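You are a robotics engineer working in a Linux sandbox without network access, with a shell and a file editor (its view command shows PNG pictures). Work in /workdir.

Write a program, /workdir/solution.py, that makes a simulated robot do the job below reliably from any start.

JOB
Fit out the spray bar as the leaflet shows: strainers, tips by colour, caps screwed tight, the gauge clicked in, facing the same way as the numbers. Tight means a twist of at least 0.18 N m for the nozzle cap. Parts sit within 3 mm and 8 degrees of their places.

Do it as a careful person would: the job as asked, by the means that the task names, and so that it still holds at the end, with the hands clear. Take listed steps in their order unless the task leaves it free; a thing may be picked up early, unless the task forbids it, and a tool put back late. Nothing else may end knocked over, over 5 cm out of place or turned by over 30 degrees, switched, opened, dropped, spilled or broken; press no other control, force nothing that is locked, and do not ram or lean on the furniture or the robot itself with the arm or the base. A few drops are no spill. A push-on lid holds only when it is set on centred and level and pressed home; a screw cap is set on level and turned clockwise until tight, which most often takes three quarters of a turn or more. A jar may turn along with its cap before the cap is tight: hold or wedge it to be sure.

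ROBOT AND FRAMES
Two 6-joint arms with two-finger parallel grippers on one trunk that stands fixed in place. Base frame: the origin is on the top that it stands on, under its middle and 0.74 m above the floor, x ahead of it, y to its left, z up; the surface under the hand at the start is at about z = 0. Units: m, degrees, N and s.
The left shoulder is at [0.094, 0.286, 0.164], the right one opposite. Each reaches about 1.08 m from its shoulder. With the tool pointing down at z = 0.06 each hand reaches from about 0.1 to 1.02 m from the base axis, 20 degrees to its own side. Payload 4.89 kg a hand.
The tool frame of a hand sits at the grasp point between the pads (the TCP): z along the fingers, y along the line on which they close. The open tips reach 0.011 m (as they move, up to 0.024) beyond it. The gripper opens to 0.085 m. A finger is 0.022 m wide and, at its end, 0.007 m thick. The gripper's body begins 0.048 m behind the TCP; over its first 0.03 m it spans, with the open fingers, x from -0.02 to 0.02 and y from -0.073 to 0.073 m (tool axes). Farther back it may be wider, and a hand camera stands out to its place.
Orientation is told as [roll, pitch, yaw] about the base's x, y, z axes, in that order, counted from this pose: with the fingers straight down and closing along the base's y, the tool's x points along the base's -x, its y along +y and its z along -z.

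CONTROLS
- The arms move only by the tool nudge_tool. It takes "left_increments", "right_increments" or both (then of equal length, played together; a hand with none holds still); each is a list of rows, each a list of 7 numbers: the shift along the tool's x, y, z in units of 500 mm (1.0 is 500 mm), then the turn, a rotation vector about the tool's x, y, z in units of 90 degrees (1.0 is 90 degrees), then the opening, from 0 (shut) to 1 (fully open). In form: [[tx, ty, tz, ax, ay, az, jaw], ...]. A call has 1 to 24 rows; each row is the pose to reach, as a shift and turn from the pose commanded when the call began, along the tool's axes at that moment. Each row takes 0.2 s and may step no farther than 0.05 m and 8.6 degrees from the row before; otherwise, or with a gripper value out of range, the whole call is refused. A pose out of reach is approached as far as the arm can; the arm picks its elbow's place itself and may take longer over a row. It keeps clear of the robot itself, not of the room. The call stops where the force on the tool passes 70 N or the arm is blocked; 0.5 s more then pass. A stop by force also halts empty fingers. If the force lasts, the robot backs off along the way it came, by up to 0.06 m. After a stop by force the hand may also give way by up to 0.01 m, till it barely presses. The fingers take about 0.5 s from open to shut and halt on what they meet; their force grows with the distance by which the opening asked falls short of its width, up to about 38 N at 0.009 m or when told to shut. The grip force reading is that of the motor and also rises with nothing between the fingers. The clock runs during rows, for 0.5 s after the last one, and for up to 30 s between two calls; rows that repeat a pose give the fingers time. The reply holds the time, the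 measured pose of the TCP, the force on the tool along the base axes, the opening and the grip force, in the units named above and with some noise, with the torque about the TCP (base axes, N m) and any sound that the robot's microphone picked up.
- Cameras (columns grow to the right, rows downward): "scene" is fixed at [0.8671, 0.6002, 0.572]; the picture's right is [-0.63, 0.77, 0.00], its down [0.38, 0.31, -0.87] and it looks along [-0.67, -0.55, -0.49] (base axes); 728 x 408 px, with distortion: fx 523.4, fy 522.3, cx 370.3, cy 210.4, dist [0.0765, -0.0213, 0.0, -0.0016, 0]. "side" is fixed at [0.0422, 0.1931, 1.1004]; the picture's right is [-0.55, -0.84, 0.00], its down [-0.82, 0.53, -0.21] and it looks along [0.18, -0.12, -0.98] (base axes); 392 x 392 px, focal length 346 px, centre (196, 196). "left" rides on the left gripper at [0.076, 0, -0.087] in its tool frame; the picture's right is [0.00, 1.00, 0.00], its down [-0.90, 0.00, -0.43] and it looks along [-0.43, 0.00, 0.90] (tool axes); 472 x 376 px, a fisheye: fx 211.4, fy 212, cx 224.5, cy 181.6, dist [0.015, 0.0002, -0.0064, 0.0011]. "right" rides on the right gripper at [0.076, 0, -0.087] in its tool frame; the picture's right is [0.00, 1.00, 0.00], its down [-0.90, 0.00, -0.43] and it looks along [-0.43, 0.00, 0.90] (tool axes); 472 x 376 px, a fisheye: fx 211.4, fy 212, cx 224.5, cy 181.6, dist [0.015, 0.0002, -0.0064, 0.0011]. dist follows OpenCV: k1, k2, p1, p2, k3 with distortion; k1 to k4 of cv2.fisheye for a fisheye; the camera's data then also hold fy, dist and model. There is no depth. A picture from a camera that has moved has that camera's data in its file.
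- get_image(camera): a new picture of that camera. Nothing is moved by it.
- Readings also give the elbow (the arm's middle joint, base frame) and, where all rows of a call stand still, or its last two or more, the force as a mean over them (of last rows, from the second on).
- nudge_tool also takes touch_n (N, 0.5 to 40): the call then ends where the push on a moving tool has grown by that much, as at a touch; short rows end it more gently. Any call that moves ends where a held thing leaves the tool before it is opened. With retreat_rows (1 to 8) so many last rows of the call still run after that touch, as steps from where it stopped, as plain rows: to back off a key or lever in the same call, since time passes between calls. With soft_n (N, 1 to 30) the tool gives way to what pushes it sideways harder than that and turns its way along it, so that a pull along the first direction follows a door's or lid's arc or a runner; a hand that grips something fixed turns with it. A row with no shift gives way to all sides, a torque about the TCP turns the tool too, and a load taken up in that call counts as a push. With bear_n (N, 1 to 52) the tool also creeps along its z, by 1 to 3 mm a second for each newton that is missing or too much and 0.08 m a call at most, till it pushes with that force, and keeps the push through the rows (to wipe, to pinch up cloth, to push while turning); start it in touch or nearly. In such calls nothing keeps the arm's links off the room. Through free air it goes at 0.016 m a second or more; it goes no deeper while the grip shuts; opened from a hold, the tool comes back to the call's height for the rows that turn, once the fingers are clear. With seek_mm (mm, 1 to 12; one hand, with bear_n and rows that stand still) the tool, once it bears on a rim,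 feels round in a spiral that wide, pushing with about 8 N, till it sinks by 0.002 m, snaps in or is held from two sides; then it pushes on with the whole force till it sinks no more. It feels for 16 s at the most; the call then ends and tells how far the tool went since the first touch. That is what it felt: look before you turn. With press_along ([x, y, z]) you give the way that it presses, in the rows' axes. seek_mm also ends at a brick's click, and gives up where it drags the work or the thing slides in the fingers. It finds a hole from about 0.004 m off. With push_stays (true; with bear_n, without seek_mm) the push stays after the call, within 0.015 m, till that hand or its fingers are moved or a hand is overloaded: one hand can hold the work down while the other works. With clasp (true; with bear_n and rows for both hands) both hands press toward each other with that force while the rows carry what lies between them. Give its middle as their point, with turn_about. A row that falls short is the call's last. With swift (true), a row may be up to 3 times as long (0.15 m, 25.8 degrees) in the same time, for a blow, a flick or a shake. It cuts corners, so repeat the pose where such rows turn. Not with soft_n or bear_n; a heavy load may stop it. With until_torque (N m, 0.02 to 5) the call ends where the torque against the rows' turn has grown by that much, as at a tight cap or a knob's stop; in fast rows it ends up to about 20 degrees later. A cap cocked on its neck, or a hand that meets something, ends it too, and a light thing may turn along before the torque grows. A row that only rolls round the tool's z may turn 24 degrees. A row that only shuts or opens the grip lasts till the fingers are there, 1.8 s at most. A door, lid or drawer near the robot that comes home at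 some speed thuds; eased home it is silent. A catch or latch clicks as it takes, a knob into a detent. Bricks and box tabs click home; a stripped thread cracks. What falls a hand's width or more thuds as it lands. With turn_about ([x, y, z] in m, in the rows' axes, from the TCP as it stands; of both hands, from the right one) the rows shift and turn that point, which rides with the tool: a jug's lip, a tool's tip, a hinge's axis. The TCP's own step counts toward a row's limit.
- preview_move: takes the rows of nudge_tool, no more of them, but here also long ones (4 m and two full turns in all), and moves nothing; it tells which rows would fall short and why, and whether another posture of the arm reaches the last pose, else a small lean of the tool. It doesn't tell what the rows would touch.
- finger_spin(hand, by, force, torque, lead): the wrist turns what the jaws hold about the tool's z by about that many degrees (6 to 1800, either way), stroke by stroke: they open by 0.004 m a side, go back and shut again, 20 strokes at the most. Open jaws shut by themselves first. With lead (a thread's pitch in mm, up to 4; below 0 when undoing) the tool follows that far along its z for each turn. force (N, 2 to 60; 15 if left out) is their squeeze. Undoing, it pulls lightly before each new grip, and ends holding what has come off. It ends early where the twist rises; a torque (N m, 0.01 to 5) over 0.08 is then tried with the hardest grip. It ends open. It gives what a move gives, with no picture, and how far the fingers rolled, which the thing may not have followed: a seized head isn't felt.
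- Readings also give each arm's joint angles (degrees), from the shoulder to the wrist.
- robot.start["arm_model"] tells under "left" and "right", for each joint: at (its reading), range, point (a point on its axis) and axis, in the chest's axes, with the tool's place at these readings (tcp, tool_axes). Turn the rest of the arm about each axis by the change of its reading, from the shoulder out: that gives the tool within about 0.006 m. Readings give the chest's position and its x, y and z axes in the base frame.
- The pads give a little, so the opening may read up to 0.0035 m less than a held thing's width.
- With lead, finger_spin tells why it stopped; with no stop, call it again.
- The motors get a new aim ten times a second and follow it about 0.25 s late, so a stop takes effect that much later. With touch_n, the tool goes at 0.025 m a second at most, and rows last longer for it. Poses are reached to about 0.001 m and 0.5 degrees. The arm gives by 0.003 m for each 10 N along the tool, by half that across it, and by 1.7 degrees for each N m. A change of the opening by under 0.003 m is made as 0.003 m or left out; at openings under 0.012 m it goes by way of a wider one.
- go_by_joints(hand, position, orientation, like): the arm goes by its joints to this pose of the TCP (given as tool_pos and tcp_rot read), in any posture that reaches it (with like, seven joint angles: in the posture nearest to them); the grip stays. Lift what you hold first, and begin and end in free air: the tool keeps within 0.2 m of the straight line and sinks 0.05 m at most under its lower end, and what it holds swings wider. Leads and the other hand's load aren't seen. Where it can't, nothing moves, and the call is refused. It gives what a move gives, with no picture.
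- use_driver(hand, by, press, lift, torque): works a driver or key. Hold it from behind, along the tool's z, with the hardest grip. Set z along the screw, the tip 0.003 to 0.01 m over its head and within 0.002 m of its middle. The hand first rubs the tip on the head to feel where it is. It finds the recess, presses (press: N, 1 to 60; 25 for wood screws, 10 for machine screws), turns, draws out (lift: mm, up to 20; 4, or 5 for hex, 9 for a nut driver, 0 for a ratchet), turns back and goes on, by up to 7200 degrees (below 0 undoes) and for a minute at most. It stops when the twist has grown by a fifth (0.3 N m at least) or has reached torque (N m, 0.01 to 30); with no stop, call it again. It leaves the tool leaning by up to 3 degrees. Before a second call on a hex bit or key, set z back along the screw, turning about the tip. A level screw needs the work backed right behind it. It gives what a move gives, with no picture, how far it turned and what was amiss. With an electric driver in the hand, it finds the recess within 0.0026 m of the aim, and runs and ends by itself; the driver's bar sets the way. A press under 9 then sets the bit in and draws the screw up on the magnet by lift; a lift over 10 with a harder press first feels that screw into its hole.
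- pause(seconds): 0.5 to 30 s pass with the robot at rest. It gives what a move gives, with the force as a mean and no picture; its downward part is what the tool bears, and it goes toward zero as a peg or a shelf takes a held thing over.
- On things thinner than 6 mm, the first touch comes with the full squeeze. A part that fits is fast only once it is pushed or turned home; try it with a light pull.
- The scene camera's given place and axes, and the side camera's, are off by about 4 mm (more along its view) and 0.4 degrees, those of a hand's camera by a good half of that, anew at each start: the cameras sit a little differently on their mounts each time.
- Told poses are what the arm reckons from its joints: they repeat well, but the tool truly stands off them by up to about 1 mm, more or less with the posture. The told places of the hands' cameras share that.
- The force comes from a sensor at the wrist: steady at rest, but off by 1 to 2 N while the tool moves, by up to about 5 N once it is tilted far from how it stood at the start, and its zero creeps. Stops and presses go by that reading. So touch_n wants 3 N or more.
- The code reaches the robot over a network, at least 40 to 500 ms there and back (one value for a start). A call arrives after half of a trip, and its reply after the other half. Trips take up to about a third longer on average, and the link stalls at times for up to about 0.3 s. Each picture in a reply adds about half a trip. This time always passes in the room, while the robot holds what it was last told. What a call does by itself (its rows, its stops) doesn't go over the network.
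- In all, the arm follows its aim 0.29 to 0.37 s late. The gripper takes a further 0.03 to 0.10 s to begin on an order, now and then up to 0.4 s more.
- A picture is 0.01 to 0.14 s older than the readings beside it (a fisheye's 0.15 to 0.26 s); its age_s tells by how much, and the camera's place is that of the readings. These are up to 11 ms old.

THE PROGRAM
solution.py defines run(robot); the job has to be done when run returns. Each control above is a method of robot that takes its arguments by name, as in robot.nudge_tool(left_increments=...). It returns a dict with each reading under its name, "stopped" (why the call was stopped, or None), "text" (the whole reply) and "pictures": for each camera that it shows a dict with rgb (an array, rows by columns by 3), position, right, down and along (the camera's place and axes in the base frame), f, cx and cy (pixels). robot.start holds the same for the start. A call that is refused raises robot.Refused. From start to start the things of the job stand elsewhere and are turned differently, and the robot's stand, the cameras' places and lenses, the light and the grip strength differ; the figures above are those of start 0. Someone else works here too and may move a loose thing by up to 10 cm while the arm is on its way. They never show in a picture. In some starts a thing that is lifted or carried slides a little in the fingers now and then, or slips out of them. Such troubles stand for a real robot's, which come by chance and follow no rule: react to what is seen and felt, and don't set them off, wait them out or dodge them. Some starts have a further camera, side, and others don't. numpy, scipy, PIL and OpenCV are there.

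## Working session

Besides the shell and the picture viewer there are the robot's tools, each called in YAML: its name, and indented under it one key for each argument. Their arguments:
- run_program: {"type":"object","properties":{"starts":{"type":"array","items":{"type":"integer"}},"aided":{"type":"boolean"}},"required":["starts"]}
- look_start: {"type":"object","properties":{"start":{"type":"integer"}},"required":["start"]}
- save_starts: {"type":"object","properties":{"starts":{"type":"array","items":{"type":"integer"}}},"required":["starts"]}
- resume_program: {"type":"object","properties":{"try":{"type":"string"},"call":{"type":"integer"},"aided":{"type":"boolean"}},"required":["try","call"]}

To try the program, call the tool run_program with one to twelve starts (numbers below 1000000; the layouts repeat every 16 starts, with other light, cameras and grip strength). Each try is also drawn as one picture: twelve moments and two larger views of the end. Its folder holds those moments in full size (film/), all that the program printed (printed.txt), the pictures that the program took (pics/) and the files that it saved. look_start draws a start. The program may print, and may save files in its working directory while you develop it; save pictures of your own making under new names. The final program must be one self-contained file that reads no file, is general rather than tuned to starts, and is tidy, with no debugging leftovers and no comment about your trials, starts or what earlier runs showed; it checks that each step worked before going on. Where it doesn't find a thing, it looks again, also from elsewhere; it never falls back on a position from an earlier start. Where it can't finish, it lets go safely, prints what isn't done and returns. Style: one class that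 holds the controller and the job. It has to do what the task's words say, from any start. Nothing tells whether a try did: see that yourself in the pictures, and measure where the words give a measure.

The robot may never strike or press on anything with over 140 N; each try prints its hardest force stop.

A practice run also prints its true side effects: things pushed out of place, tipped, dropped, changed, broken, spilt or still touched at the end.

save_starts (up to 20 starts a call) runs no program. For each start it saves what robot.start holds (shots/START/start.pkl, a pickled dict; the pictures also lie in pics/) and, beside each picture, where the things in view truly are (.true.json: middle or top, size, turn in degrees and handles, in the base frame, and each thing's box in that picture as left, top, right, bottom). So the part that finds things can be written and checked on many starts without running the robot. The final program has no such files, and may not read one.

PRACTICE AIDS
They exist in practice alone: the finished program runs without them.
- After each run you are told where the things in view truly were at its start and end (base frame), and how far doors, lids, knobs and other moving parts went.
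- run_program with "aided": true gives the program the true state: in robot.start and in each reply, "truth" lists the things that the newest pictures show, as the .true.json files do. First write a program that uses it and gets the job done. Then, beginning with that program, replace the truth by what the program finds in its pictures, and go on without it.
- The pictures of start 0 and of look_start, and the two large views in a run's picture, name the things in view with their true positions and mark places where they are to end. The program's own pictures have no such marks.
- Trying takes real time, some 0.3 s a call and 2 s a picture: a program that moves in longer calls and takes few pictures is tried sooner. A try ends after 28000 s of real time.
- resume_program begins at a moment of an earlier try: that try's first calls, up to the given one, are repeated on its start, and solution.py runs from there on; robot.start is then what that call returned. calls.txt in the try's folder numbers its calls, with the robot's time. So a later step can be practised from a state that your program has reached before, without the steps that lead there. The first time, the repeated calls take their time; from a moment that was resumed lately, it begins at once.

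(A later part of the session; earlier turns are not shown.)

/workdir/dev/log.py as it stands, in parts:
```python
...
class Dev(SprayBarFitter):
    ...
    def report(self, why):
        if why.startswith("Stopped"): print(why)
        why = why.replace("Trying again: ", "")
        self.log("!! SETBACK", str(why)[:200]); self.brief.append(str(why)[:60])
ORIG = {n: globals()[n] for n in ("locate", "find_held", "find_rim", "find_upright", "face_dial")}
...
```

run_program:
  starts: [70,72,75,79,80,83,84,85,89,90,92,94]
  aided: true

```text
start 70: the program ran to its end; ended at 2177 s after 763 calls; force stops 0; side effects: none; picture: runs/022_start70/film.png
truly, at the start (base frame, m): nozzle strainer middle [0.211, 0.419, 0.012], turned -94.0 degrees; spray tip middle [0.345, 0.271, 0.018], turned -90.0 degrees; nozzle strainer middle [0.154, 0.332, 0.012], turned -170.0 degrees; spray tip middle [0.497, 0.351, 0.012], turned -175.0 degrees; nozzle strainer middle [0.255, 0.271, 0.017], turned -90.0 degrees; spray tip middle [0.345, 0.223, 0.018], turned -90.0 degrees; nozzle strainer middle [0.032, 0.135, 0.012], turned -19.0 degrees; spray tip middle [0.399, 0.296, 0.012], turned -25.0 degrees; nozzle cap middle [0.129, -0.23, 0.018], turned -27.0 degrees; nozzle cap middle [0.183, -0.382, 0.01], turned -63.0 degrees; nozzle cap middle [0.242, -0.217, 0.018], turned 121.0 degrees; nozzle cap middle [0.362, -0.407, 0.01], turned 86.0 degrees; pressure gauge middle [0.335, -0.318, 0.011], turned 144.0 degrees; leaflet middle [0.569, -0.082, 0.133], turned -90.0 degrees; blue gauge block middle [0.395, -0.252, 0.011], turned -70.0 degrees; black tip block middle [0.345, 0.295, 0.006], turned -90.0 degrees
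truly, at the end (base frame, m): spray tip middle [0.299, 0.085, 0.084], turned -16.0 degrees; nozzle strainer middle [0.3, -0.045, 0.066], turned 177.0 degrees; spray tip middle [0.3, 0.019, 0.084], turned 65.0 degrees; nozzle strainer middle [0.3, 0.085, 0.066], turned -89.0 degrees; spray tip middle [0.3, -0.045, 0.084], turned -146.0 degrees; spray tip middle [0.299, -0.11, 0.084], turned 177.0 degrees; nozzle cap middle [0.3, 0.02, 0.074], turned -102.0 degrees; nozzle cap middle [0.3, -0.045, 0.074], turned -51.0 degrees; nozzle cap middle [0.3, 0.085, 0.074], turned 29.0 degrees; nozzle cap middle [0.3, -0.11, 0.074], turned 60.0 degrees; pressure gauge middle [0.283, -0.284, 0.02], turned 136.0 degrees; black tip block middle [0.345, 0.295, 0.006], turned -90.0 degrees; blue gauge block middle [0.395, -0.252, 0.011], turned -70.0 degrees; white strainer block middle [0.255, 0.295, 0.007], turned -90.0 degrees
Stopped: gauge could not be fitted. Not done: gauge.
left 1 setbacks 21

start 72: the program ran to its end; ended at 1333 s after 434 calls; force stops 0; side effects: none; picture: runs/022_start72/film.png
truly, at the start (base frame, m): nozzle strainer middle [0.23, 0.435, 0.012], turned 106.0 degrees; spray tip middle [0.424, 0.256, 0.012], turned 7.0 degrees; nozzle strainer middle [0.195, 0.229, 0.012], turned -72.0 degrees; spray tip middle [0.521, 0.311, 0.012], turned -25.0 degrees; nozzle strainer middle [0.255, 0.271, 0.017], turned -90.0 degrees; spray tip middle [0.409, 0.084, 0.012], turned -44.0 degrees; nozzle strainer middle [0.118, 0.073, 0.012], turned 54.0 degrees; spray tip middle [0.414, 0.332, 0.012], turned -66.0 degrees; nozzle cap middle [0.098, -0.229, 0.01], turned -54.0 degrees; nozzle cap middle [0.317, -0.46, 0.01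], turned -135.0 degrees; nozzle cap middle [0.305, -0.274, 0.018], turned -41.0 degrees; nozzle cap middle [0.326, -0.351, 0.018], turned -57.0 degrees; pressure gauge middle [0.409, -0.181, 0.011], turned 99.0 degrees; leaflet middle [0.578, 0.011, 0.133], turned -87.0 degrees; black tip block middle [0.345, 0.295, 0.006], turned -90.0 degrees; blue gauge block middle [0.425, -0.32, 0.011], turned -90.0 degrees
truly, at the end (base frame, m): nozzle strainer middle [0.3, -0.045, 0.066], turned -14.0 degrees; spray tip middle [0.299, -0.11, 0.084], turned -174.0 degrees; nozzle strainer middle [0.3, 0.085, 0.066], turned 30.0 degrees; spray tip middle [0.3, 0.02, 0.084], turned -157.0 degrees; nozzle strainer middle [0.3, -0.11, 0.066], turned 1.0 degrees; spray tip middle [0.301, -0.045, 0.084], turned 175.0 degrees; spray tip middle [0.3, 0.085, 0.084], turned -12.0 degrees; nozzle cap middle [0.3, -0.11, 0.074], turned -18.0 degrees; nozzle cap middle [0.3, -0.045, 0.074], turned 22.0 degrees; nozzle cap middle [0.3, 0.02, 0.074], turned 45.0 degrees; nozzle cap middle [0.3, 0.085, 0.074], turned -83.0 degrees; pressure gauge middle [0.3, -0.172, 0.095], turned -90.0 degrees; blue gauge block middle [0.425, -0.32, 0.011], turned -90.0 degrees; black tip block middle [0.345, 0.295, 0.006], turned -90.0 degrees; white kitting board middle [0.295, -0.32, 0.006], turned -90.0 degrees; white strainer block middle [0.255, 0.295, 0.007], turned -90.0 degrees
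left 0 setbacks 3

start 75: the program ran to its end; ended at 1653 s after 547 calls; force stops 0; side effects: none; picture: runs/022_start75/film.png
truly, at the start (base frame, m): nozzle strainer middle [0.405, 0.411, 0.012], turned -143.0 degrees; spray tip middle [0.41, 0.232, 0.009], turned 91.0 degrees; nozzle strainer middle [0.167, 0.153, 0.017], turned -97.0 degrees; spray tip middle [0.442, 0.333, 0.012], turned 145.0 degrees; nozzle strainer middle [0.215, 0.111, 0.008], turned 100.0 degrees; spray tip middle [0.371, 0.111, 0.012], turned 136.0 degrees; nozzle strainer middle [0.252, 0.17, 0.012], turned -61.0 degrees; spray tip middle [0.492, 0.267, 0.012], turned -34.0 degrees; nozzle cap middle [0.22, -0.332, 0.018], turned 8.0 degrees; nozzle cap middle [0.332, -0.501, 0.01], turned -129.0 degrees; nozzle cap middle [0.403, -0.268, 0.01], turned 50.0 degrees; nozzle cap middle [0.269, -0.384, 0.018], turned -71.0 degrees; pressure gauge middle [0.548, -0.31, 0.011], turned -39.0 degrees; leaflet middle [0.532, -0.006, 0.133], turned -88.0 degrees; blue gauge block middle [0.425, -0.37, 0.011], turned -90.0 degrees; black tip block middle [0.36, 0.267, 0.006], turned -93.0 degrees
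truly, at the end (base frame, m): nozzle strainer middle [0.3, -0.03, 0.066], turned -82.0 degrees; spray tip middle [0.3, -0.16, 0.084], turned -138.0 degrees; nozzle strainer middle [0.3, 0.035, 0.066], turned -107.0 degrees; spray tip middle [0.3, -0.03, 0.084], turned -155.0 degrees; nozzle strainer middle [0.3, -0.095, 0.066], turned -3.0 degrees; spray tip middle [0.3, -0.096, 0.084], turned -99.0 degrees; nozzle strainer middle [0.3, -0.16, 0.066], turned -75.0 degrees; spray tip middle [0.3, 0.035, 0.084], turned 79.0 degrees; nozzle cap middle [0.3, -0.095, 0.074], turned -2.0 degrees; nozzle cap middle [0.3, -0.03, 0.074], turned 0.0 degrees; nozzle cap middle [0.3, -0.16, 0.074], turned 46.0 degrees; nozzle cap middle [0.3, 0.035, 0.074], turned 64.0 degrees; pressure gauge middle [0.301, -0.222, 0.095], turned -90.0 degrees; blue gauge block middle [0.425, -0.37, 0.011], turned -90.0 degrees; white kitting board middle [0.246, -0.346, 0.006], turned -104.0 degrees; black tip block middle [0.36, 0.267, 0.006], turned -93.0 degrees
left 0 setbacks 5

start 79: the program ran to its end; ended at 2239 s after 619 calls; force stops 0; side effects: none; picture: runs/022_start79/film.png
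truly, at the start (base frame, m): nozzle strainer middle [0.201, 0.405, 0.012], turned 150.0 degrees; spray tip middle [0.394, 0.265, 0.012], turned 176.0 degrees; nozzle strainer middle [0.167, 0.308, 0.012], turned -73.0 degrees; spray tip middle [0.421, 0.386, 0.012], turned -103.0 degrees; nozzle strainer middle [0.184, 0.259, 0.012], turned 64.0 degrees; spray tip middle [0.333, 0.121, 0.012], turned -28.0 degrees; nozzle strainer middle [0.195, 0.079, 0.012], turned 39.0 degrees; spray tip middle [0.403, 0.335, 0.012], turned -110.0 degrees; nozzle cap middle [0.14, -0.199, 0.01], turned -153.0 degrees; nozzle cap middle [0.049, -0.189, 0.01], turned -11.0 degrees; nozzle cap middle [0.374, -0.093, 0.01], turned 50.0 degrees; nozzle cap middle [0.326, -0.351, 0.018], turned -57.0 degrees; pressure gauge middle [0.438, -0.276, 0.011], turned 32.0 degrees; leaflet middle [0.569, 0.044, 0.133], turned -106.0 degrees; black tip block middle [0.345, 0.295, 0.006], turned -90.0 degrees; blue gauge block middle [0.449, -0.353, 0.011], turned -81.0 degrees
truly, at the end (base frame, m): spray tip middle [0.3, -0.11, 0.084], turned -79.0 degrees; spray tip middle [0.3, 0.02, 0.084], turned -59.0 degrees; spray tip middle [0.3, -0.044, 0.084], turned -46.0 degrees; nozzle strainer middle [0.3, 0.02, 0.066], turned -169.0 degrees; spray tip middle [0.3, 0.085, 0.084], turned -96.0 degrees; nozzle cap middle [0.3, -0.045, 0.074], turned 148.0 degrees; nozzle cap middle [0.3, -0.11, 0.074], turned -41.0 degrees; nozzle cap middle [0.3, 0.085, 0.074], turned 29.0 degrees; nozzle cap middle [0.3, 0.02, 0.074], turned 27.0 degrees; pressure gauge middle [0.407, -0.298, 0.015], turned -3.0 degrees; blue gauge block middle [0.451, -0.359, 0.011], turned -83.0 degrees; black tip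 block middle [0.345, 0.295, 0.006], turned -90.0 degrees; white kitting board middle [0.295, -0.32, 0.006], turned -90.0 degrees; white strainer block middle [0.255, 0.295, 0.007], turned -90.0 degrees
Stopped: gauge could not be fitted. Not done: gauge.
left 1 setbacks 16

start 80: the program ran to its end; ended at 1301 s after 420 calls; force stops 0; side effects: none; picture: runs/022_start80/film.png
truly, at the start (base frame, m): nozzle strainer middle [0.185, 0.381, 0.012], turned -31.0 degrees; spray tip middle [0.345, 0.271, 0.018], turned -90.0 degrees; nozzle strainer middle [0.396, 0.356, 0.012], turned 11.0 degrees; spray tip middle [0.321, 0.422, 0.009], turned 70.0 degrees; nozzle strainer middle [0.156, 0.131, 0.012], turned 176.0 degrees; spray tip middle [0.42, 0.239, 0.012], turned 71.0 degrees; nozzle strainer middle [0.182, 0.234, 0.012], turned 30.0 degrees; spray tip middle [0.495, 0.237, 0.012], turned 176.0 degrees; nozzle cap middle [0.182, -0.168, 0.01], turned 21.0 degrees; nozzle cap middle [0.199, -0.384, 0.018], turned -96.0 degrees; nozzle cap middle [0.277, -0.344, 0.018], turned -85.0 degrees; nozzle cap middle [0.259, -0.403, 0.018], turned -74.0 degrees; pressure gauge middle [0.449, -0.082, 0.011], turned 140.0 degrees; leaflet middle [0.641, 0.008, 0.133], turned -89.0 degrees; black tip block middle [0.345, 0.295, 0.006], turned -90.0 degrees; blue gauge block middle [0.425, -0.32, 0.011], turned -90.0 degrees
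truly, at the end (base frame, m): spray tip middle [0.3, 0.085, 0.084], turned -180.0 degrees; spray tip middle [0.3, 0.02, 0.084], turned -94.0 degrees; spray tip middle [0.3, -0.045, 0.084], turned 124.0 degrees; spray tip middle [0.3, -0.11, 0.084], turned -124.0 degrees; nozzle cap middle [0.3, 0.085, 0.074], turned -142.0 degrees; nozzle cap middle [0.3, 0.02, 0.074], turned 34.0 degrees; nozzle cap middle [0.3, -0.045, 0.074], turned -123.0 degrees; nozzle cap middle [0.3, -0.11, 0.074], turned -51.0 degrees; pressure gauge middle [0.3, -0.172, 0.095], turned -90.0 degrees; blue gauge block middle [0.425, -0.32, 0.011], turned -90.0 degrees; black tip block middle [0.345, 0.295, 0.006], turned -90.0 degrees; white kitting board middle [0.238, -0.364, 0.006], turned -107.0 degrees; white strainer block middle [0.255, 0.295, 0.007], turned -90.0 degrees
left 0 setbacks 2

start 83: the program ran to its end; ended at 1808 s after 616 calls; force stops 0; side effects: none; picture: runs/022_start83/film.png
truly, at the start (base frame, m): nozzle strainer middle [0.18, 0.359, 0.012], turned -4.0 degrees; spray tip middle [0.439, 0.236, 0.018], turned -91.0 degrees; nozzle strainer middle [0.276, 0.296, 0.017], turned -94.0 degrees; spray tip middle [0.475, 0.333, 0.011], turned 67.0 degrees; nozzle strainer middle [0.272, 0.248, 0.017], turned -94.0 degrees; spray tip middle [0.357, 0.178, 0.012], turned 11.0 degrees; nozzle strainer middle [0.113, 0.147, 0.012], turned 3.0 degrees; spray tip middle [0.356, 0.247, 0.012], turned 23.0 degrees; nozzle cap middle [0.262, -0.199, 0.01], turned 21.0 degrees; nozzle cap middle [0.05, -0.26, 0.01], turned 106.0 degrees; nozzle cap middle [0.326, -0.345, 0.018], turned 85.0 degrees; nozzle cap middle [0.189, -0.461,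 0.01], turned 129.0 degrees; pressure gauge middle [0.433, -0.374, 0.035], turned 92.0 degrees; leaflet middle [0.596, -0.026, 0.133], turned -86.0 degrees; black tip block middle [0.439, 0.26, 0.006], turned -91.0 degrees; white strainer block middle [0.274, 0.272, 0.007], turned -94.0 degrees
truly, at the end (base frame, m): nozzle strainer middle [0.3, -0.11, 0.066], turned 104.0 degrees; spray tip middle [0.3, -0.109, 0.084], turned -72.0 degrees; nozzle strainer middle [0.3, 0.085, 0.066], turned 159.0 degrees; spray tip middle [0.3, 0.02, 0.084], turned -49.0 degrees; nozzle strainer middle [0.3, -0.045, 0.066], turned 77.0 degrees; spray tip middle [0.3, -0.045, 0.084], turned 56.0 degrees; nozzle strainer middle [0.3, 0.02, 0.066], turned 91.0 degrees; spray tip middle [0.3, 0.085, 0.084], turned 23.0 degrees; nozzle cap middle [0.3, 0.085, 0.074], turned -77.0 degrees; nozzle cap middle [0.3, -0.045, 0.074], turned 72.0 degrees; nozzle cap middle [0.3, -0.11, 0.074], turned -165.0 degrees; nozzle cap middle [0.3, 0.02, 0.074], turned -42.0 degrees; pressure gauge middle [0.301, -0.172, 0.095], turned -91.0 degrees; blue gauge block middle [0.425, -0.32, 0.011], turned -90.0 degrees; white kitting board middle [0.295, -0.32, 0.006], turned -90.0 degrees; black tip block middle [0.439, 0.26, 0.006], turned -91.0 degrees
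left 0 setbacks 10

start 84: the program ran to its end; ended at 1462 s after 450 calls; force stops 0; side effects: none; picture: runs/022_start84/film.png
truly, at the start (base frame, m): nozzle strainer middle [0.189, 0.394, 0.017], turned -68.0 degrees; spray tip middle [0.343, 0.198, 0.018], turned -51.0 degrees; nozzle strainer middle [0.207, 0.349, 0.017], turned -68.0 degrees; spray tip middle [0.324, 0.436, 0.012], turned 93.0 degrees; nozzle strainer middle [0.175, 0.293, 0.008], turned 143.0 degrees; spray tip middle [0.386, 0.076, 0.012], turned 179.0 degrees; nozzle strainer middle [0.18, 0.187, 0.012], turned -159.0 degrees; spray tip middle [0.508, 0.259, 0.012], turned 99.0 degrees; nozzle cap middle [0.233, -0.094, 0.01], turned 150.0 degrees; nozzle cap middle [0.283, -0.345, 0.018], turned 16.0 degrees; nozzle cap middle [0.247, -0.206, 0.01], turned -91.0 degrees; nozzle cap middle [0.344, -0.368, 0.018], turned 26.0 degrees; pressure gauge middle [0.474, -0.406, 0.011], turned 117.0 degrees; leaflet middle [0.593, -0.108, 0.133], turned -89.0 degrees; blue gauge block middle [0.425, -0.32, 0.011], turned -90.0 degrees
truly, at the end (base frame, m): spray tip middle [0.3, 0.085, 0.084], turned -52.0 degrees; nozzle strainer middle [0.3, 0.085, 0.066], turned -105.0 degrees; spray tip middle [0.3, 0.02, 0.084], turned -88.0 degrees; nozzle strainer middle [0.3, -0.11, 0.066], turned 135.0 degrees; spray tip middle [0.3, -0.045, 0.084], turned 62.0 degrees; nozzle strainer middle [0.3, -0.045, 0.066], turned 92.0 degrees; spray tip middle [0.3, -0.11, 0.084], turned -37.0 degrees; nozzle cap middle [0.3, -0.11, 0.074], turned -76.0 degrees; nozzle cap middle [0.3, 0.085, 0.074], turned 87.0 degrees; nozzle cap middle [0.3, 0.02, 0.074], turned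 -8.0 degrees; nozzle cap middle [0.3, -0.045, 0.074], turned 131.0 degrees; pressure gauge middle [0.301, -0.172, 0.095], turned -91.0 degrees; blue gauge block middle [0.425, -0.32, 0.011], turned -90.0 degrees; white kitting board middle [0.297, -0.345, 0.006], turned -102.0 degrees; black tip block middle [0.339, 0.27, 0.006], turned -87.0 degrees; white strainer block middle [0.216, 0.327, 0.007], turned -68.0 degrees
left 0 setbacks 3

start 85: the program ran to its end; ended at 1445 s after 469 calls; force stops 0; side effects: none; picture: runs/022_start85/film.png
truly, at the start (base frame, m): nozzle strainer middle [0.301, 0.429, 0.012], turned -154.0 degrees; spray tip middle [0.278, 0.175, 0.012], turned -33.0 degrees; nozzle strainer middle [0.276, 0.225, 0.012], turned 97.0 degrees; spray tip middle [0.532, 0.358, 0.012], turned -78.0 degrees; nozzle strainer middle [0.16, 0.247, 0.017], turned -68.0 degrees; spray tip middle [0.424, 0.225, 0.012], turned 74.0 degrees; nozzle strainer middle [0.177, 0.202, 0.017], turned -68.0 degrees; spray tip middle [0.542, 0.271, 0.012], turned -39.0 degrees; nozzle cap middle [0.201, -0.289, 0.018], turned -117.0 degrees; nozzle cap middle [0.181, -0.364, 0.018], turned 69.0 degrees; nozzle cap middle [0.288, -0.265, 0.01], turned 21.0 degrees; nozzle cap middle [0.414, -0.431, 0.01], turned -103.0 degrees; pressure gauge middle [0.557, -0.336, 0.011], turned 125.0 degrees; leaflet middle [0.583, 0.014, 0.133], turned -83.0 degrees; blue gauge block middle [0.425, -0.32, 0.011], turned -90.0 degrees; black tip block middle [0.345, 0.295, 0.006], turned -90.0 degrees
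truly, at the end (base frame, m): nozzle strainer middle [0.3, -0.045, 0.066], turned -84.0 degrees; spray tip middle [0.3, 0.085, 0.084], turned -79.0 degrees; nozzle strainer middle [0.3, 0.02, 0.066], turned -24.0 degrees; spray tip middle [0.3, 0.02, 0.084], turned 102.0 degrees; nozzle strainer middle [0.3, 0.085, 0.066], turned -115.0 degrees; spray tip middle [0.3, -0.045, 0.084], turned 117.0 degrees; nozzle strainer middle [0.3, -0.11, 0.066], turned -15.0 degrees; spray tip middle [0.3, -0.11, 0.084], turned -109.0 degrees; nozzle cap middle [0.3, -0.045, 0.074], turned -173.0 degrees; nozzle cap middle [0.3, 0.085, 0.074], turned -48.0 degrees; nozzle cap middle [0.3, -0.11, 0.074], turned 57.0 degrees; nozzle cap middle [0.3, 0.02, 0.074], turned 70.0 degrees; pressure gauge middle [0.301, -0.172, 0.095], turned -90.0 degrees; blue gauge block middle [0.425, -0.32, 0.011], turned -90.0 degrees; black tip block middle [0.345, 0.295, 0.006], turned -90.0 degrees; white kitting board middle [0.215, -0.331, 0.006], turned -117.0 degrees
left 0 setbacks 4

start 89: the program ran to its end; ended at 1208 s after 395 calls; force stops 0; side effects: none; picture: runs/022_start89/film.png
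truly, at the start (base frame, m): nozzle strainer middle [0.35, 0.4, 0.012], turned -155.0 degrees; spray tip middle [0.308, 0.202, 0.018], turned -96.0 degrees; nozzle strainer middle [0.054, 0.295, 0.012], turned 42.0 degrees; spray tip middle [0.349, 0.47, 0.012], turned -100.0 degrees; nozzle strainer middle [0.064, 0.227, 0.012], turned 104.0 degrees; spray tip middle [0.303, 0.154, 0.018], turned -96.0 degrees; nozzle strainer middle [0.223, 0.176, 0.012], turned -21.0 degrees; spray tip middle [0.288, 0.45, 0.012], turned 163.0 degrees; nozzle cap middle [0.01, -0.224, 0.01], turned 122.0 degrees; nozzle cap middle [0.301, -0.482, 0.01], turned 26.0 degrees; nozzle cap middle [0.276, -0.289, 0.018], turned -68.0 degrees; nozzle cap middle [0.367, -0.398, 0.01], turned -115.0 degrees; pressure gauge middle [0.327, -0.211, 0.011], turned 29.0 degrees; leaflet middle [0.522, 0.065, 0.133], turned -79.0 degrees; black tip block middle [0.311, 0.226, 0.006], turned -96.0 degrees; blue gauge block middle [0.375, -0.32, 0.011], turned -90.0 degrees
truly, at the end (base frame, m): nozzle strainer middle [0.25, 0.085, 0.066], turned 112.0 degrees; spray tip middle [0.249, 0.085, 0.084], turned -112.0 degrees; spray tip middle [0.25, 0.02, 0.084], turned -40.0 degrees; nozzle strainer middle [0.25, -0.11, 0.066], turned 46.0 degrees; spray tip middle [0.249, -0.045, 0.084], turned -96.0 degrees; nozzle strainer middle [0.25, -0.045, 0.066], turned -59.0 degrees; spray tip middle [0.25, -0.111, 0.084], turned 146.0 degrees; nozzle cap middle [0.25, -0.11, 0.074], turned 55.0 degrees; nozzle cap middle [0.25, 0.02, 0.074], turned 157.0 degrees; nozzle cap middle [0.25, 0.085, 0.074], turned -134.0 degrees; nozzle cap middle [0.25, -0.045, 0.074], turned -49.0 degrees; pressure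 gauge middle [0.25, -0.172, 0.095], turned -90.0 degrees; blue gauge block middle [0.374, -0.319, 0.011], turned -90.0 degrees; white kitting board middle [0.245, -0.32, 0.006], turned -90.0 degrees
left 0 setbacks 3

start 90: the program ran to its end; ended at 1537 s after 530 calls; force stops 0; side effects: none; picture: runs/022_start90/film.png
truly, at the start (base frame, m): nozzle strainer middle [0.237, 0.4, 0.012], turned 81.0 degrees; spray tip middle [0.44, 0.253, 0.012], turned -30.0 degrees; nozzle strainer middle [0.259, 0.306, 0.012], turned -111.0 degrees; spray tip middle [0.294, 0.397, 0.012], turned 79.0 degrees; nozzle strainer middle [0.144, 0.204, 0.017], turned -83.0 degrees; spray tip middle [0.392, 0.133, 0.012], turned 82.0 degrees; nozzle strainer middle [0.239, 0.163, 0.012], turned -84.0 degrees; spray tip middle [0.41, 0.315, 0.012], turned -130.0 degrees; nozzle cap middle [0.102, -0.195, 0.01], turned -18.0 degrees; nozzle cap middle [0.166, -0.344, 0.01], turned -54.0 degrees; nozzle cap middle [0.328, -0.262, 0.01], turned 85.0 degrees; nozzle cap middle [0.334, -0.381, 0.018], turned -58.0 degrees; pressure gauge middle [0.406, -0.193, 0.011], turned 42.0 degrees; leaflet middle [0.612, 0.039, 0.133], turned -92.0 degrees; blue gauge block middle [0.425, -0.32, 0.011], turned -90.0 degrees; black tip block middle [0.345, 0.295, 0.006], turned -90.0 degrees
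truly, at the end (base frame, m): nozzle strainer middle [0.3, -0.11, 0.066], turned 116.0 degrees; spray tip middle [0.3, 0.085, 0.084], turned 150.0 degrees; nozzle strainer middle [0.3, -0.046, 0.066], turned 176.0 degrees; spray tip middle [0.3, 0.02, 0.084], turned 94.0 degrees; spray tip middle [0.3, -0.046, 0.084], turned 81.0 degrees; nozzle strainer middle [0.3, 0.019, 0.066], turned -121.0 degrees; spray tip middle [0.301, -0.111, 0.084], turned -85.0 degrees; nozzle cap middle [0.062, 0.015, 0.017], turned 171.0 degrees; nozzle cap middle [0.3, 0.02, 0.074], turned -116.0 degrees; nozzle cap middle [0.3, -0.045, 0.074], turned 161.0 degrees; nozzle cap middle [0.3, 0.085, 0.074], turned -110.0 degrees; pressure gauge middle [0.406, -0.193, 0.011], turned 42.0 degrees; blue gauge block middle [0.425, -0.32, 0.011], turned -90.0 degrees; white kitting board middle [0.303, -0.349, 0.006], turned -91.0 degrees; black tip block middle [0.345, 0.295, 0.006], turned -90.0 degrees
Stopped: cap 4 could not be fitted. Not done: cap 4, gauge.
left 2 setbacks 17

start 92: the program ran to its end; ended at 1160 s after 360 calls; force stops 0; side effects: none; picture: runs/022_start92/film.png
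truly, at the start (base frame, m): nozzle strainer middle [0.357, 0.436, 0.012], turned 116.0 degrees; spray tip middle [0.453, 0.159, 0.018], turned -98.0 degrees; nozzle strainer middle [0.209, 0.33, 0.012], turned -91.0 degrees; spray tip middle [0.383, 0.388, 0.012], turned 83.0 degrees; nozzle strainer middle [0.2, 0.272, 0.012], turned 17.0 degrees; spray tip middle [0.333, 0.21, 0.012], turned -76.0 degrees; nozzle strainer middle [0.255, 0.223, 0.017], turned -90.0 degrees; spray tip middle [0.358, 0.326, 0.012], turned 158.0 degrees; nozzle cap middle [0.207, -0.241, 0.018], turned -39.0 degrees; nozzle cap middle [0.148, -0.305, 0.018], turned -93.0 degrees; nozzle cap middle [0.407, -0.165, 0.01], turned -108.0 degrees; nozzle cap middle [0.208, -0.32, 0.018], turned -71.0 degrees; pressure gauge middle [0.434, -0.459, 0.011], turned -15.0 degrees; leaflet middle [0.625, -0.057, 0.133], turned -94.0 degrees; black tip block middle [0.456, 0.183, 0.006], turned -98.0 degrees; blue gauge block middle [0.425, -0.32, 0.011], turned -90.0 degrees
truly, at the end (base frame, m): nozzle strainer middle [0.3, 0.02, 0.066], turned -60.0 degrees; spray tip middle [0.3, 0.085, 0.084], turned -144.0 degrees; nozzle strainer middle [0.3, -0.045, 0.066], turned -164.0 degrees; spray tip middle [0.3, 0.02, 0.084], turned 139.0 degrees; nozzle strainer middle [0.3, -0.11, 0.066], turned 140.0 degrees; spray tip middle [0.301, -0.045, 0.084], turned 14.0 degrees; nozzle strainer middle [0.3, 0.085, 0.066], turned -1.0 degrees; spray tip middle [0.3, -0.11, 0.084], turned 7.0 degrees; nozzle cap middle [0.3, -0.045, 0.074], turned 47.0 degrees; nozzle cap middle [0.3, 0.02, 0.074], turned -54.0 degrees; nozzle cap middle [0.3, -0.11, 0.074], turned 53.0 degrees; nozzle cap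 middle [0.3, 0.085, 0.074], turned 58.0 degrees; pressure gauge middle [0.301, -0.172, 0.095], turned -90.0 degrees; blue gauge block middle [0.425, -0.32, 0.011], turned -90.0 degrees; white strainer block middle [0.255, 0.295, 0.007], turned -90.0 degrees
left 0 setbacks 1

start 94: the program ran to its end; ended at 1301 s after 461 calls; force stops 0; side effects: none; picture: runs/022_start94/film.png
truly, at the start (base frame, m): nozzle strainer middle [0.332, 0.404, 0.012], turned 102.0 degrees; spray tip middle [0.305, 0.288, 0.012], turned -80.0 degrees; nozzle strainer middle [0.194, 0.349, 0.012], turned -114.0 degrees; spray tip middle [0.338, 0.348, 0.011], turned 87.0 degrees; nozzle strainer middle [0.067, 0.168, 0.012], turned -44.0 degrees; spray tip middle [0.219, 0.067, 0.012], turned -40.0 degrees; nozzle strainer middle [0.196, 0.221, 0.012], turned -71.0 degrees; spray tip middle [0.38, 0.282, 0.018], turned -84.0 degrees; nozzle cap middle [0.159, -0.207, 0.018], turned 31.0 degrees; nozzle cap middle [0.156, -0.276, 0.018], turned -90.0 degrees; nozzle cap middle [0.229, -0.227, 0.018], turned -79.0 degrees; nozzle cap middle [0.31, -0.44, 0.01], turned 40.0 degrees; pressure gauge middle [0.525, -0.264, 0.011], turned -36.0 degrees; leaflet middle [0.589, 0.055, 0.133], turned -105.0 degrees; blue gauge block middle [0.425, -0.32, 0.011], turned -90.0 degrees; black tip block middle [0.383, 0.258, 0.006], turned -84.0 degrees
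truly, at the end (base frame, m): nozzle strainer middle [0.3, -0.046, 0.066], turned -180.0 degrees; spray tip middle [0.3, -0.111, 0.084], turned -157.0 degrees; nozzle strainer middle [0.3, 0.02, 0.066], turned -54.0 degrees; spray tip middle [0.3, 0.02, 0.084], turned 64.0 degrees; nozzle strainer middle [0.3, -0.111, 0.066], turned 46.0 degrees; spray tip middle [0.3, -0.045, 0.084], turned 110.0 degrees; nozzle strainer middle [0.3, 0.085, 0.066], turned -84.0 degrees; spray tip middle [0.3, 0.085, 0.084], turned -175.0 degrees; nozzle cap middle [0.3, -0.045, 0.074], turned 32.0 degrees; nozzle cap middle [0.261, -0.109, 0.01], turned -43.0 degrees; nozzle cap middle [0.3, 0.02, 0.074], turned -8.0 degrees; nozzle cap middle [0.3, 0.085, 0.074], turned -152.0 degrees; pressure gauge middle [0.525, -0.264, 0.011], turned -36.0 degrees; blue gauge block middle [0.425, -0.32, 0.011], turned -90.0 degrees; black tip block middle [0.383, 0.258, 0.006], turned -84.0 degrees; white strainer block middle [0.255, 0.295, 0.007], turned -90.0 degrees
Stopped: cap 4 could not be fitted. Not done: cap 4, gauge.
left 2 setbacks 18
```

```bash
cd /workdir; grep -h LEAFLET runs/022_start*/log.txt | cut -c1-170; grep -E "SETBACK|leant|Traceback|slow route" runs/022_start*/log.txt -H | grep -v "for a test" | sed 's/runs.022_start//; s/.log.txt//; s/!! SETBACK//' | cut -c1-130 | awk -F: '{k=$1 substr($2,12); if (k!=p) print; p=k}'; grep -c "for a test" runs/022_start*/log.txt | cut -d: -f2 | tr '\n' ' '
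```

```text
 2177 c761 LEAFLET [([0.569, -0.082, 0.133], -90.0)] GAUGE [([0.283, -0.284, 0.02], 136.0, 88)]
 1333 c433 LEAFLET [([0.578, 0.011, 0.133], -87.0)] GAUGE [([0.3, -0.172, 0.095], -90.0, 1)]
 1653 c546 LEAFLET [([0.532, -0.006, 0.133], -88.0)] GAUGE [([0.301, -0.222, 0.095], -90.0, 2)]
 2238 c618 LEAFLET [([0.569, 0.044, 0.133], -106.0)] GAUGE [([0.407, -0.298, 0.015], -3.0, 75)]
 1301 c419 LEAFLET [([0.641, 0.008, 0.133], -89.0)] GAUGE [([0.3, -0.172, 0.095], -90.0, 0)]
 1808 c615 LEAFLET [([0.596, -0.026, 0.133], -86.0)] GAUGE [([0.301, -0.172, 0.095], -91.0, 2)]
 1462 c449 LEAFLET [([0.593, -0.108, 0.133], -89.0)] GAUGE [([0.301, -0.172, 0.095], -91.0, 2)]
 1445 c468 LEAFLET [([0.583, 0.014, 0.133], -83.0)] GAUGE [([0.301, -0.172, 0.095], -90.0, 1)]
 1207 c394 LEAFLET [([0.522, 0.065, 0.133], -79.0)] GAUGE [([0.25, -0.172, 0.095], -90.0, 1)]
 1536 c529 LEAFLET [([0.612, 0.039, 0.133], -92.0)] GAUGE [([0.406, -0.193, 0.011], 42.0, 90)]
 1159 c359 LEAFLET [([0.625, -0.057, 0.133], -94.0)] GAUGE [([0.301, -0.172, 0.095], -90.0, 1)]
 1301 c460 LEAFLET [([0.589, 0.055, 0.133], -105.0)] GAUGE [([0.525, -0.264, 0.011], -36.0, 90)]
70:  505 c240  the fingers missed the cap.
70:  942 c363  the cap doesn't go in.
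70: 1538 c552  the gauge isn't where it was seen.
70: 1600 c571  the fingers missed the gauge.
70: 1622 c580  the gauge isn't where it was seen.
70: 1866 c662  the fingers missed the gauge.
70: 1880 c669  the gauge isn't where it was seen.
70: 2045 c725  the fingers missed the gauge.
70: 2057 c729  the right hand fell short of its aim.
70: 2059 c730  the rows must be a list of 1 to 24 entries.
70: 2065 c734  the gauge isn't where it was seen.
70: 2146 c760  Stopped: gauge could not be fitted. Not done: gauge.
72:   62 c21  the strainer slipped out of the fingers.
72:  116 c38  the fingers missed the strainer.
72:  667 c269  the cap doesn't screw down.
75:  206 c86  the fingers missed the strainer.
75:  715 c310  the fingers missed the red tip.
75: 1000 c397  the cap doesn't screw down.
79: 1257 c365  the gauge isn't where it was seen.
79: 1557 c443  the fingers missed the gauge.
79: 1588 c452  the fingers met something on their way to the gauge.
79: 1618 c461  the fingers missed the gauge.
79: 1631 c467  the gauge isn't where it was seen.
79: 1988 c556  the fingers met something on their way to the gauge.
79: 2006 c563  the gauge isn't where it was seen.
79: 2217 c616  Stopped: gauge could not be fitted. Not done: gauge.
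80:  586 c236  the cap doesn't screw down.
80: 1224 c386  the gauge slipped out of the fingers.
83:  569 c221  the right hand finds no clear way.
89:  228 c87  the strainer slipped out of the fingers.
90:  962 c326  the fingers met something on their way to the cap.
90:  999 c341  no grip reaches the cap.
90:  999 c341   slow route 4.0 [[120.  -0. 122. 128. 119.  77.]
90: 1092 c370  the left hand fell short of its aim.
90: 1131 c387  the cap isn't seen clearly.
90: 1157 c396  the cap isn't where it was seen.
90: 1480 c511  no grip reaches the cap.
90: 1526 c527  the cap isn't where it was seen.
90: 1526 c527  Stopped: cap 4 could not be fitted. Not done: cap 4, gauge.
92:  306 c129  the fingers missed the yellow tip.
94:  185 c83  the fingers missed the strainer.
94:  215 c95  the left hand fell short of its aim.
94:  935 c326  no grip reaches the cap.
94: 1155 c411  the cap isn't where it was seen.
94: 1268 c459  no grip reaches the cap.
94: 1268 c459  Stopped: cap 4 could not be fitted. Not done: cap 4, gauge.
4 0 2 2 0 6 3 4 2 2 0 1 
```

```bash
cd /workdir && for s in 70 79; do echo == $s; awk '/== gauge/{f=1} f' runs/022_start$s/log.txt | grep -v "^.\{8,12\} ==" | head -32 | cut -c1-170; done; for s in 90 94; do echo == $s; awk '/== cap 4/{f=1} f' runs/022_start$s/log.txt | grep -v "^.\{8,12\} ==" | awk '/DROP/{f=1} f' | head -14 | cut -c1-190; done
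```

```text
== 70
 1479 c526   plan right c7.9(3.6 2.8 1.6) lean-30 w40 tilt 60>52 
 1485 c530   inspect p135-136 [[15, 100, -68], [-7, -100, -84]] base 53
 1485 c530   locate gauge (333.9 -318.6 10.9) t90 h-124 m0.95 TRUE-est (1.1 0.6 0.1) t90 y144
 1485 c530   dial [ 0. -0.  1.] True
 1485 c530   plan right c8.1(5.0 1.9 1.2) lean30 w40 tilt 60>41 
 1497 c533   closed op 39.9 off (0.6 -0.1 -0.1)
 1500 c535   DROP at (291.9 -316.3 75.5)
 1501 c537 !! SETBACK dropped for a test.
 1517 c546 stock p140 eyes ['(-1.8 0.8 -2.2)', '(0.3 -0.8 3.5)'] socket (298.9 -173.1 74.5) gau[259, -256]0.67
 1517 c546   plan right c17.6(16.1 1.1 0.4) lean-30 w40 tilt 60>33 
 1538 c552   inspect p141-142 [[15, 99, -67], [45, -122, -115]] base 52
 1538 c552   locate gauge (259.4 -258.3 11.2) t90 h150 m0.69 TRUE-est (29.6 -23.7 8.8) t88 y117
 1538 c552   locate gauge (255.8 -254.9 17.0) t91 h152 m0.69 TRUE-est (33.2 -27.1 3.0) t88 y117
 1538 c552   locate gauge (256.1 -254.7 16.7) t91 h151 m0.69 TRUE-est (32.9 -27.3 3.3) t88 y117
 1538 c552   locate gauge (257.1 -255.2 16.1) t91 h150 m0.69 TRUE-est (31.9 -26.8 3.9) t88 y117
 1538 c552 !! SETBACK the gauge isn't where it was seen.
 1567 c562 stock p146 eyes ['(-1.8 0.8 -2.2)', '(0.3 -0.8 3.5)'] socket (298.9 -173.1 74.5) gau[258, -257]0.47
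 1567 c562   plan right c20.5(18.3 1.1 1.1) lean-30 w40 tilt 60>33 
 1586 c568   inspect p147-148 [[15, 100, -68], [-6, -40, -85]] base 38
 1586 c568   locate gauge (254.9 -251.9 19.3) t92 h152 m0.71 TRUE-est (34.1 -30.1 0.7) t88 y117
 1586 c568   locate gauge (252.9 -250.0 20.7) t91 h152 m0.70 TRUE-est (36.1 -32.0 -0.7) t88 y117
 1586 c568   dial [ 0.03 -0.01 -1.  ] True
 1586 c568   plan right c14.1(10.5 1.6 2.0) lean-30 w40 tilt 62>41 
 1600 c571   closed op 0.0 off (-0.1 0.0 -0.3)
 1600 c571 !! SETBACK the fingers missed the gauge.
 1603 c573   plan right c11.4(4.3 0.3 1.9) lean-110 w40 tilt 18>20 STAGE (185.0 125.0 11.0) t90
 1622 c580   inspect p149-150 [[-18, -40, -60], [-18, 120, -60]] base 51
 1622 c580   locate gauge (265.8 -257.2 24.3) t83 h146 m0.63 TRUE-est (23.2 -24.8 -4.3) t88 y117
 1622 c580   locate gauge (266.9 -257.8 23.3) t84 h144 m0.63 TRUE-est (22.1 -24.2 -3.3) t88 y117
 1622 c580   locate gauge (260.8 -260.2 34.5) t8 h-176 m0.60 TRUE-est (28.2 -21.8 -14.5) t88 y117
 1622 c580   locate gauge (260.1 -260.5 34.1) t8 h-168 m0.59 TRUE-est (28.9 -21.5 -14.1) t88 y117
 1622 c580 !! SETBACK the gauge isn't where it was seen.
== 79
 1188 c339   plan right c4.5(1.8 1.7 1.1) lean-40 w40 tilt 50>42 
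 1196 c343   inspect p87-88 [[-7, -99, -57], [-8, 80, -56]] base 52
 1196 c343   locate gauge (437.5 -276.3 11.1) t90 h-58 m0.98 TRUE-est (0.5 0.3 -0.1) t90 y32
 1196 c343   dial [ 0. -0. -1.] True
 1196 c343   plan right c5.0(2.2 1.7 1.1) lean-40 w40 tilt 50>42 
 1208 c346   closed op 38.7 off (0.4 -0.1 0.1)
 1213 c348   DROP at (424.1 -270.0 92.6)
 1215 c350 !! SETBACK dropped for a test.
 1234 c359 stock p92 eyes ['(-2.8 2.2 3.8)', '(-0.8 -0.4 -1.4)'] socket (297.9 -172.5 74.5) gau[361, -293]0.70
 1234 c359   plan right c18.0(11.1 0.3 1.6) lean-110 w40 tilt 20>20 STAGE (185.0 130.0 11.0) t90
 1257 c365   inspect p93-94 [[-18, 100, -59], [-18, -61, -59]] base 50
 1257 c365   locate gauge (365.6 -285.7 20.7) t82 h159 m0.65 TRUE-est (41.4 -12.3 -5.7) t75 y-3
 1257 c365   locate gauge (373.0 -294.6 33.1) t11 h157 m0.62 TRUE-est (34.0 -3.4 -18.1) t75 y-3
 1257 c365   locate gauge (375.4 -293.6 33.5) t11 h175 m0.64 TRUE-est (31.6 -4.4 -18.5) t75 y-3
 1257 c365   locate gauge (374.5 -293.1 33.6) t12 h166 m0.64 TRUE-est (32.5 -4.9 -18.6) t75 y-3
 1257 c365 !! SETBACK the gauge isn't where it was seen.
 1292 c375 stock p98 eyes ['(-2.8 2.2 3.8)', '(-0.8 -0.4 -1.4)'] socket (297.9 -172.5 74.5) gau[361, -294]0.51
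 1292 c375   plan left c18.7(13.1 0.3 0.1) lean-90 w40 tilt 0>0 STAGE (180.0 -90.0 11.0) t90
 1312 c380   inspect p99-100 [[-14, -79, -60], [-15, 80, -60]] base 51
 1312 c380   locate gauge (366.7 -294.7 16.7) t85 h171 m0.69 TRUE-est (40.3 -3.3 -1.7) t75 y-3
 1312 c380   locate gauge (365.3 -293.6 16.8) t85 h171 m0.68 TRUE-est (41.7 -4.4 -1.8) t75 y-3
 1312 c380   locate gauge (364.4 -307.1 18.4) t84 h-159 m0.66 TRUE-est (42.6 9.1 -3.4) t75 y-3
 1312 c380   locate gauge (364.8 -298.8 18.0) t84 h-176 m0.68 TRUE-est (42.2 0.8 -3.0) t75 y-3
 1312 c380 !! SETBACK the gauge isn't where it was seen.
 1380 c403 stock p110 eyes ['(-2.8 2.2 3.8)', '(-0.8 -0.4 -1.4)'] socket (297.9 -172.5 74.5) gau[361, -297]0.30
 1380 c403   plan left c8.6(1.5 0.4 1.6) lean-80 w40 tilt 10>10 STAGE (185.0 125.0 11.0) t90
 1420 c408   inspect p111-112 [[21, -61, -85], [-13, 60, -60]] base 36
 1420 c408   locate gauge (365.9 -295.1 19.0) t86 h176 m0.70 TRUE-est (41.1 -2.9 -4.0) t75 y-3
 1420 c408   locate gauge (365.6 -295.9 18.1) t89 h-180 m0.70 TRUE-est (41.4 -2.1 -3.1) t75 y-3
 1420 c408   dial [-0.06  0.06 -1.  ] True
 1420 c408   plan left c12.7(6.1 0.6 1.0) lean-80 w40 tilt 5>10 STAGE (185.0 125.0 11.0) t90
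 1435 c412   inspect p113-114 [[-12, 79, -85], [-14, -100, -59]] base 52
== 90
== 94
```

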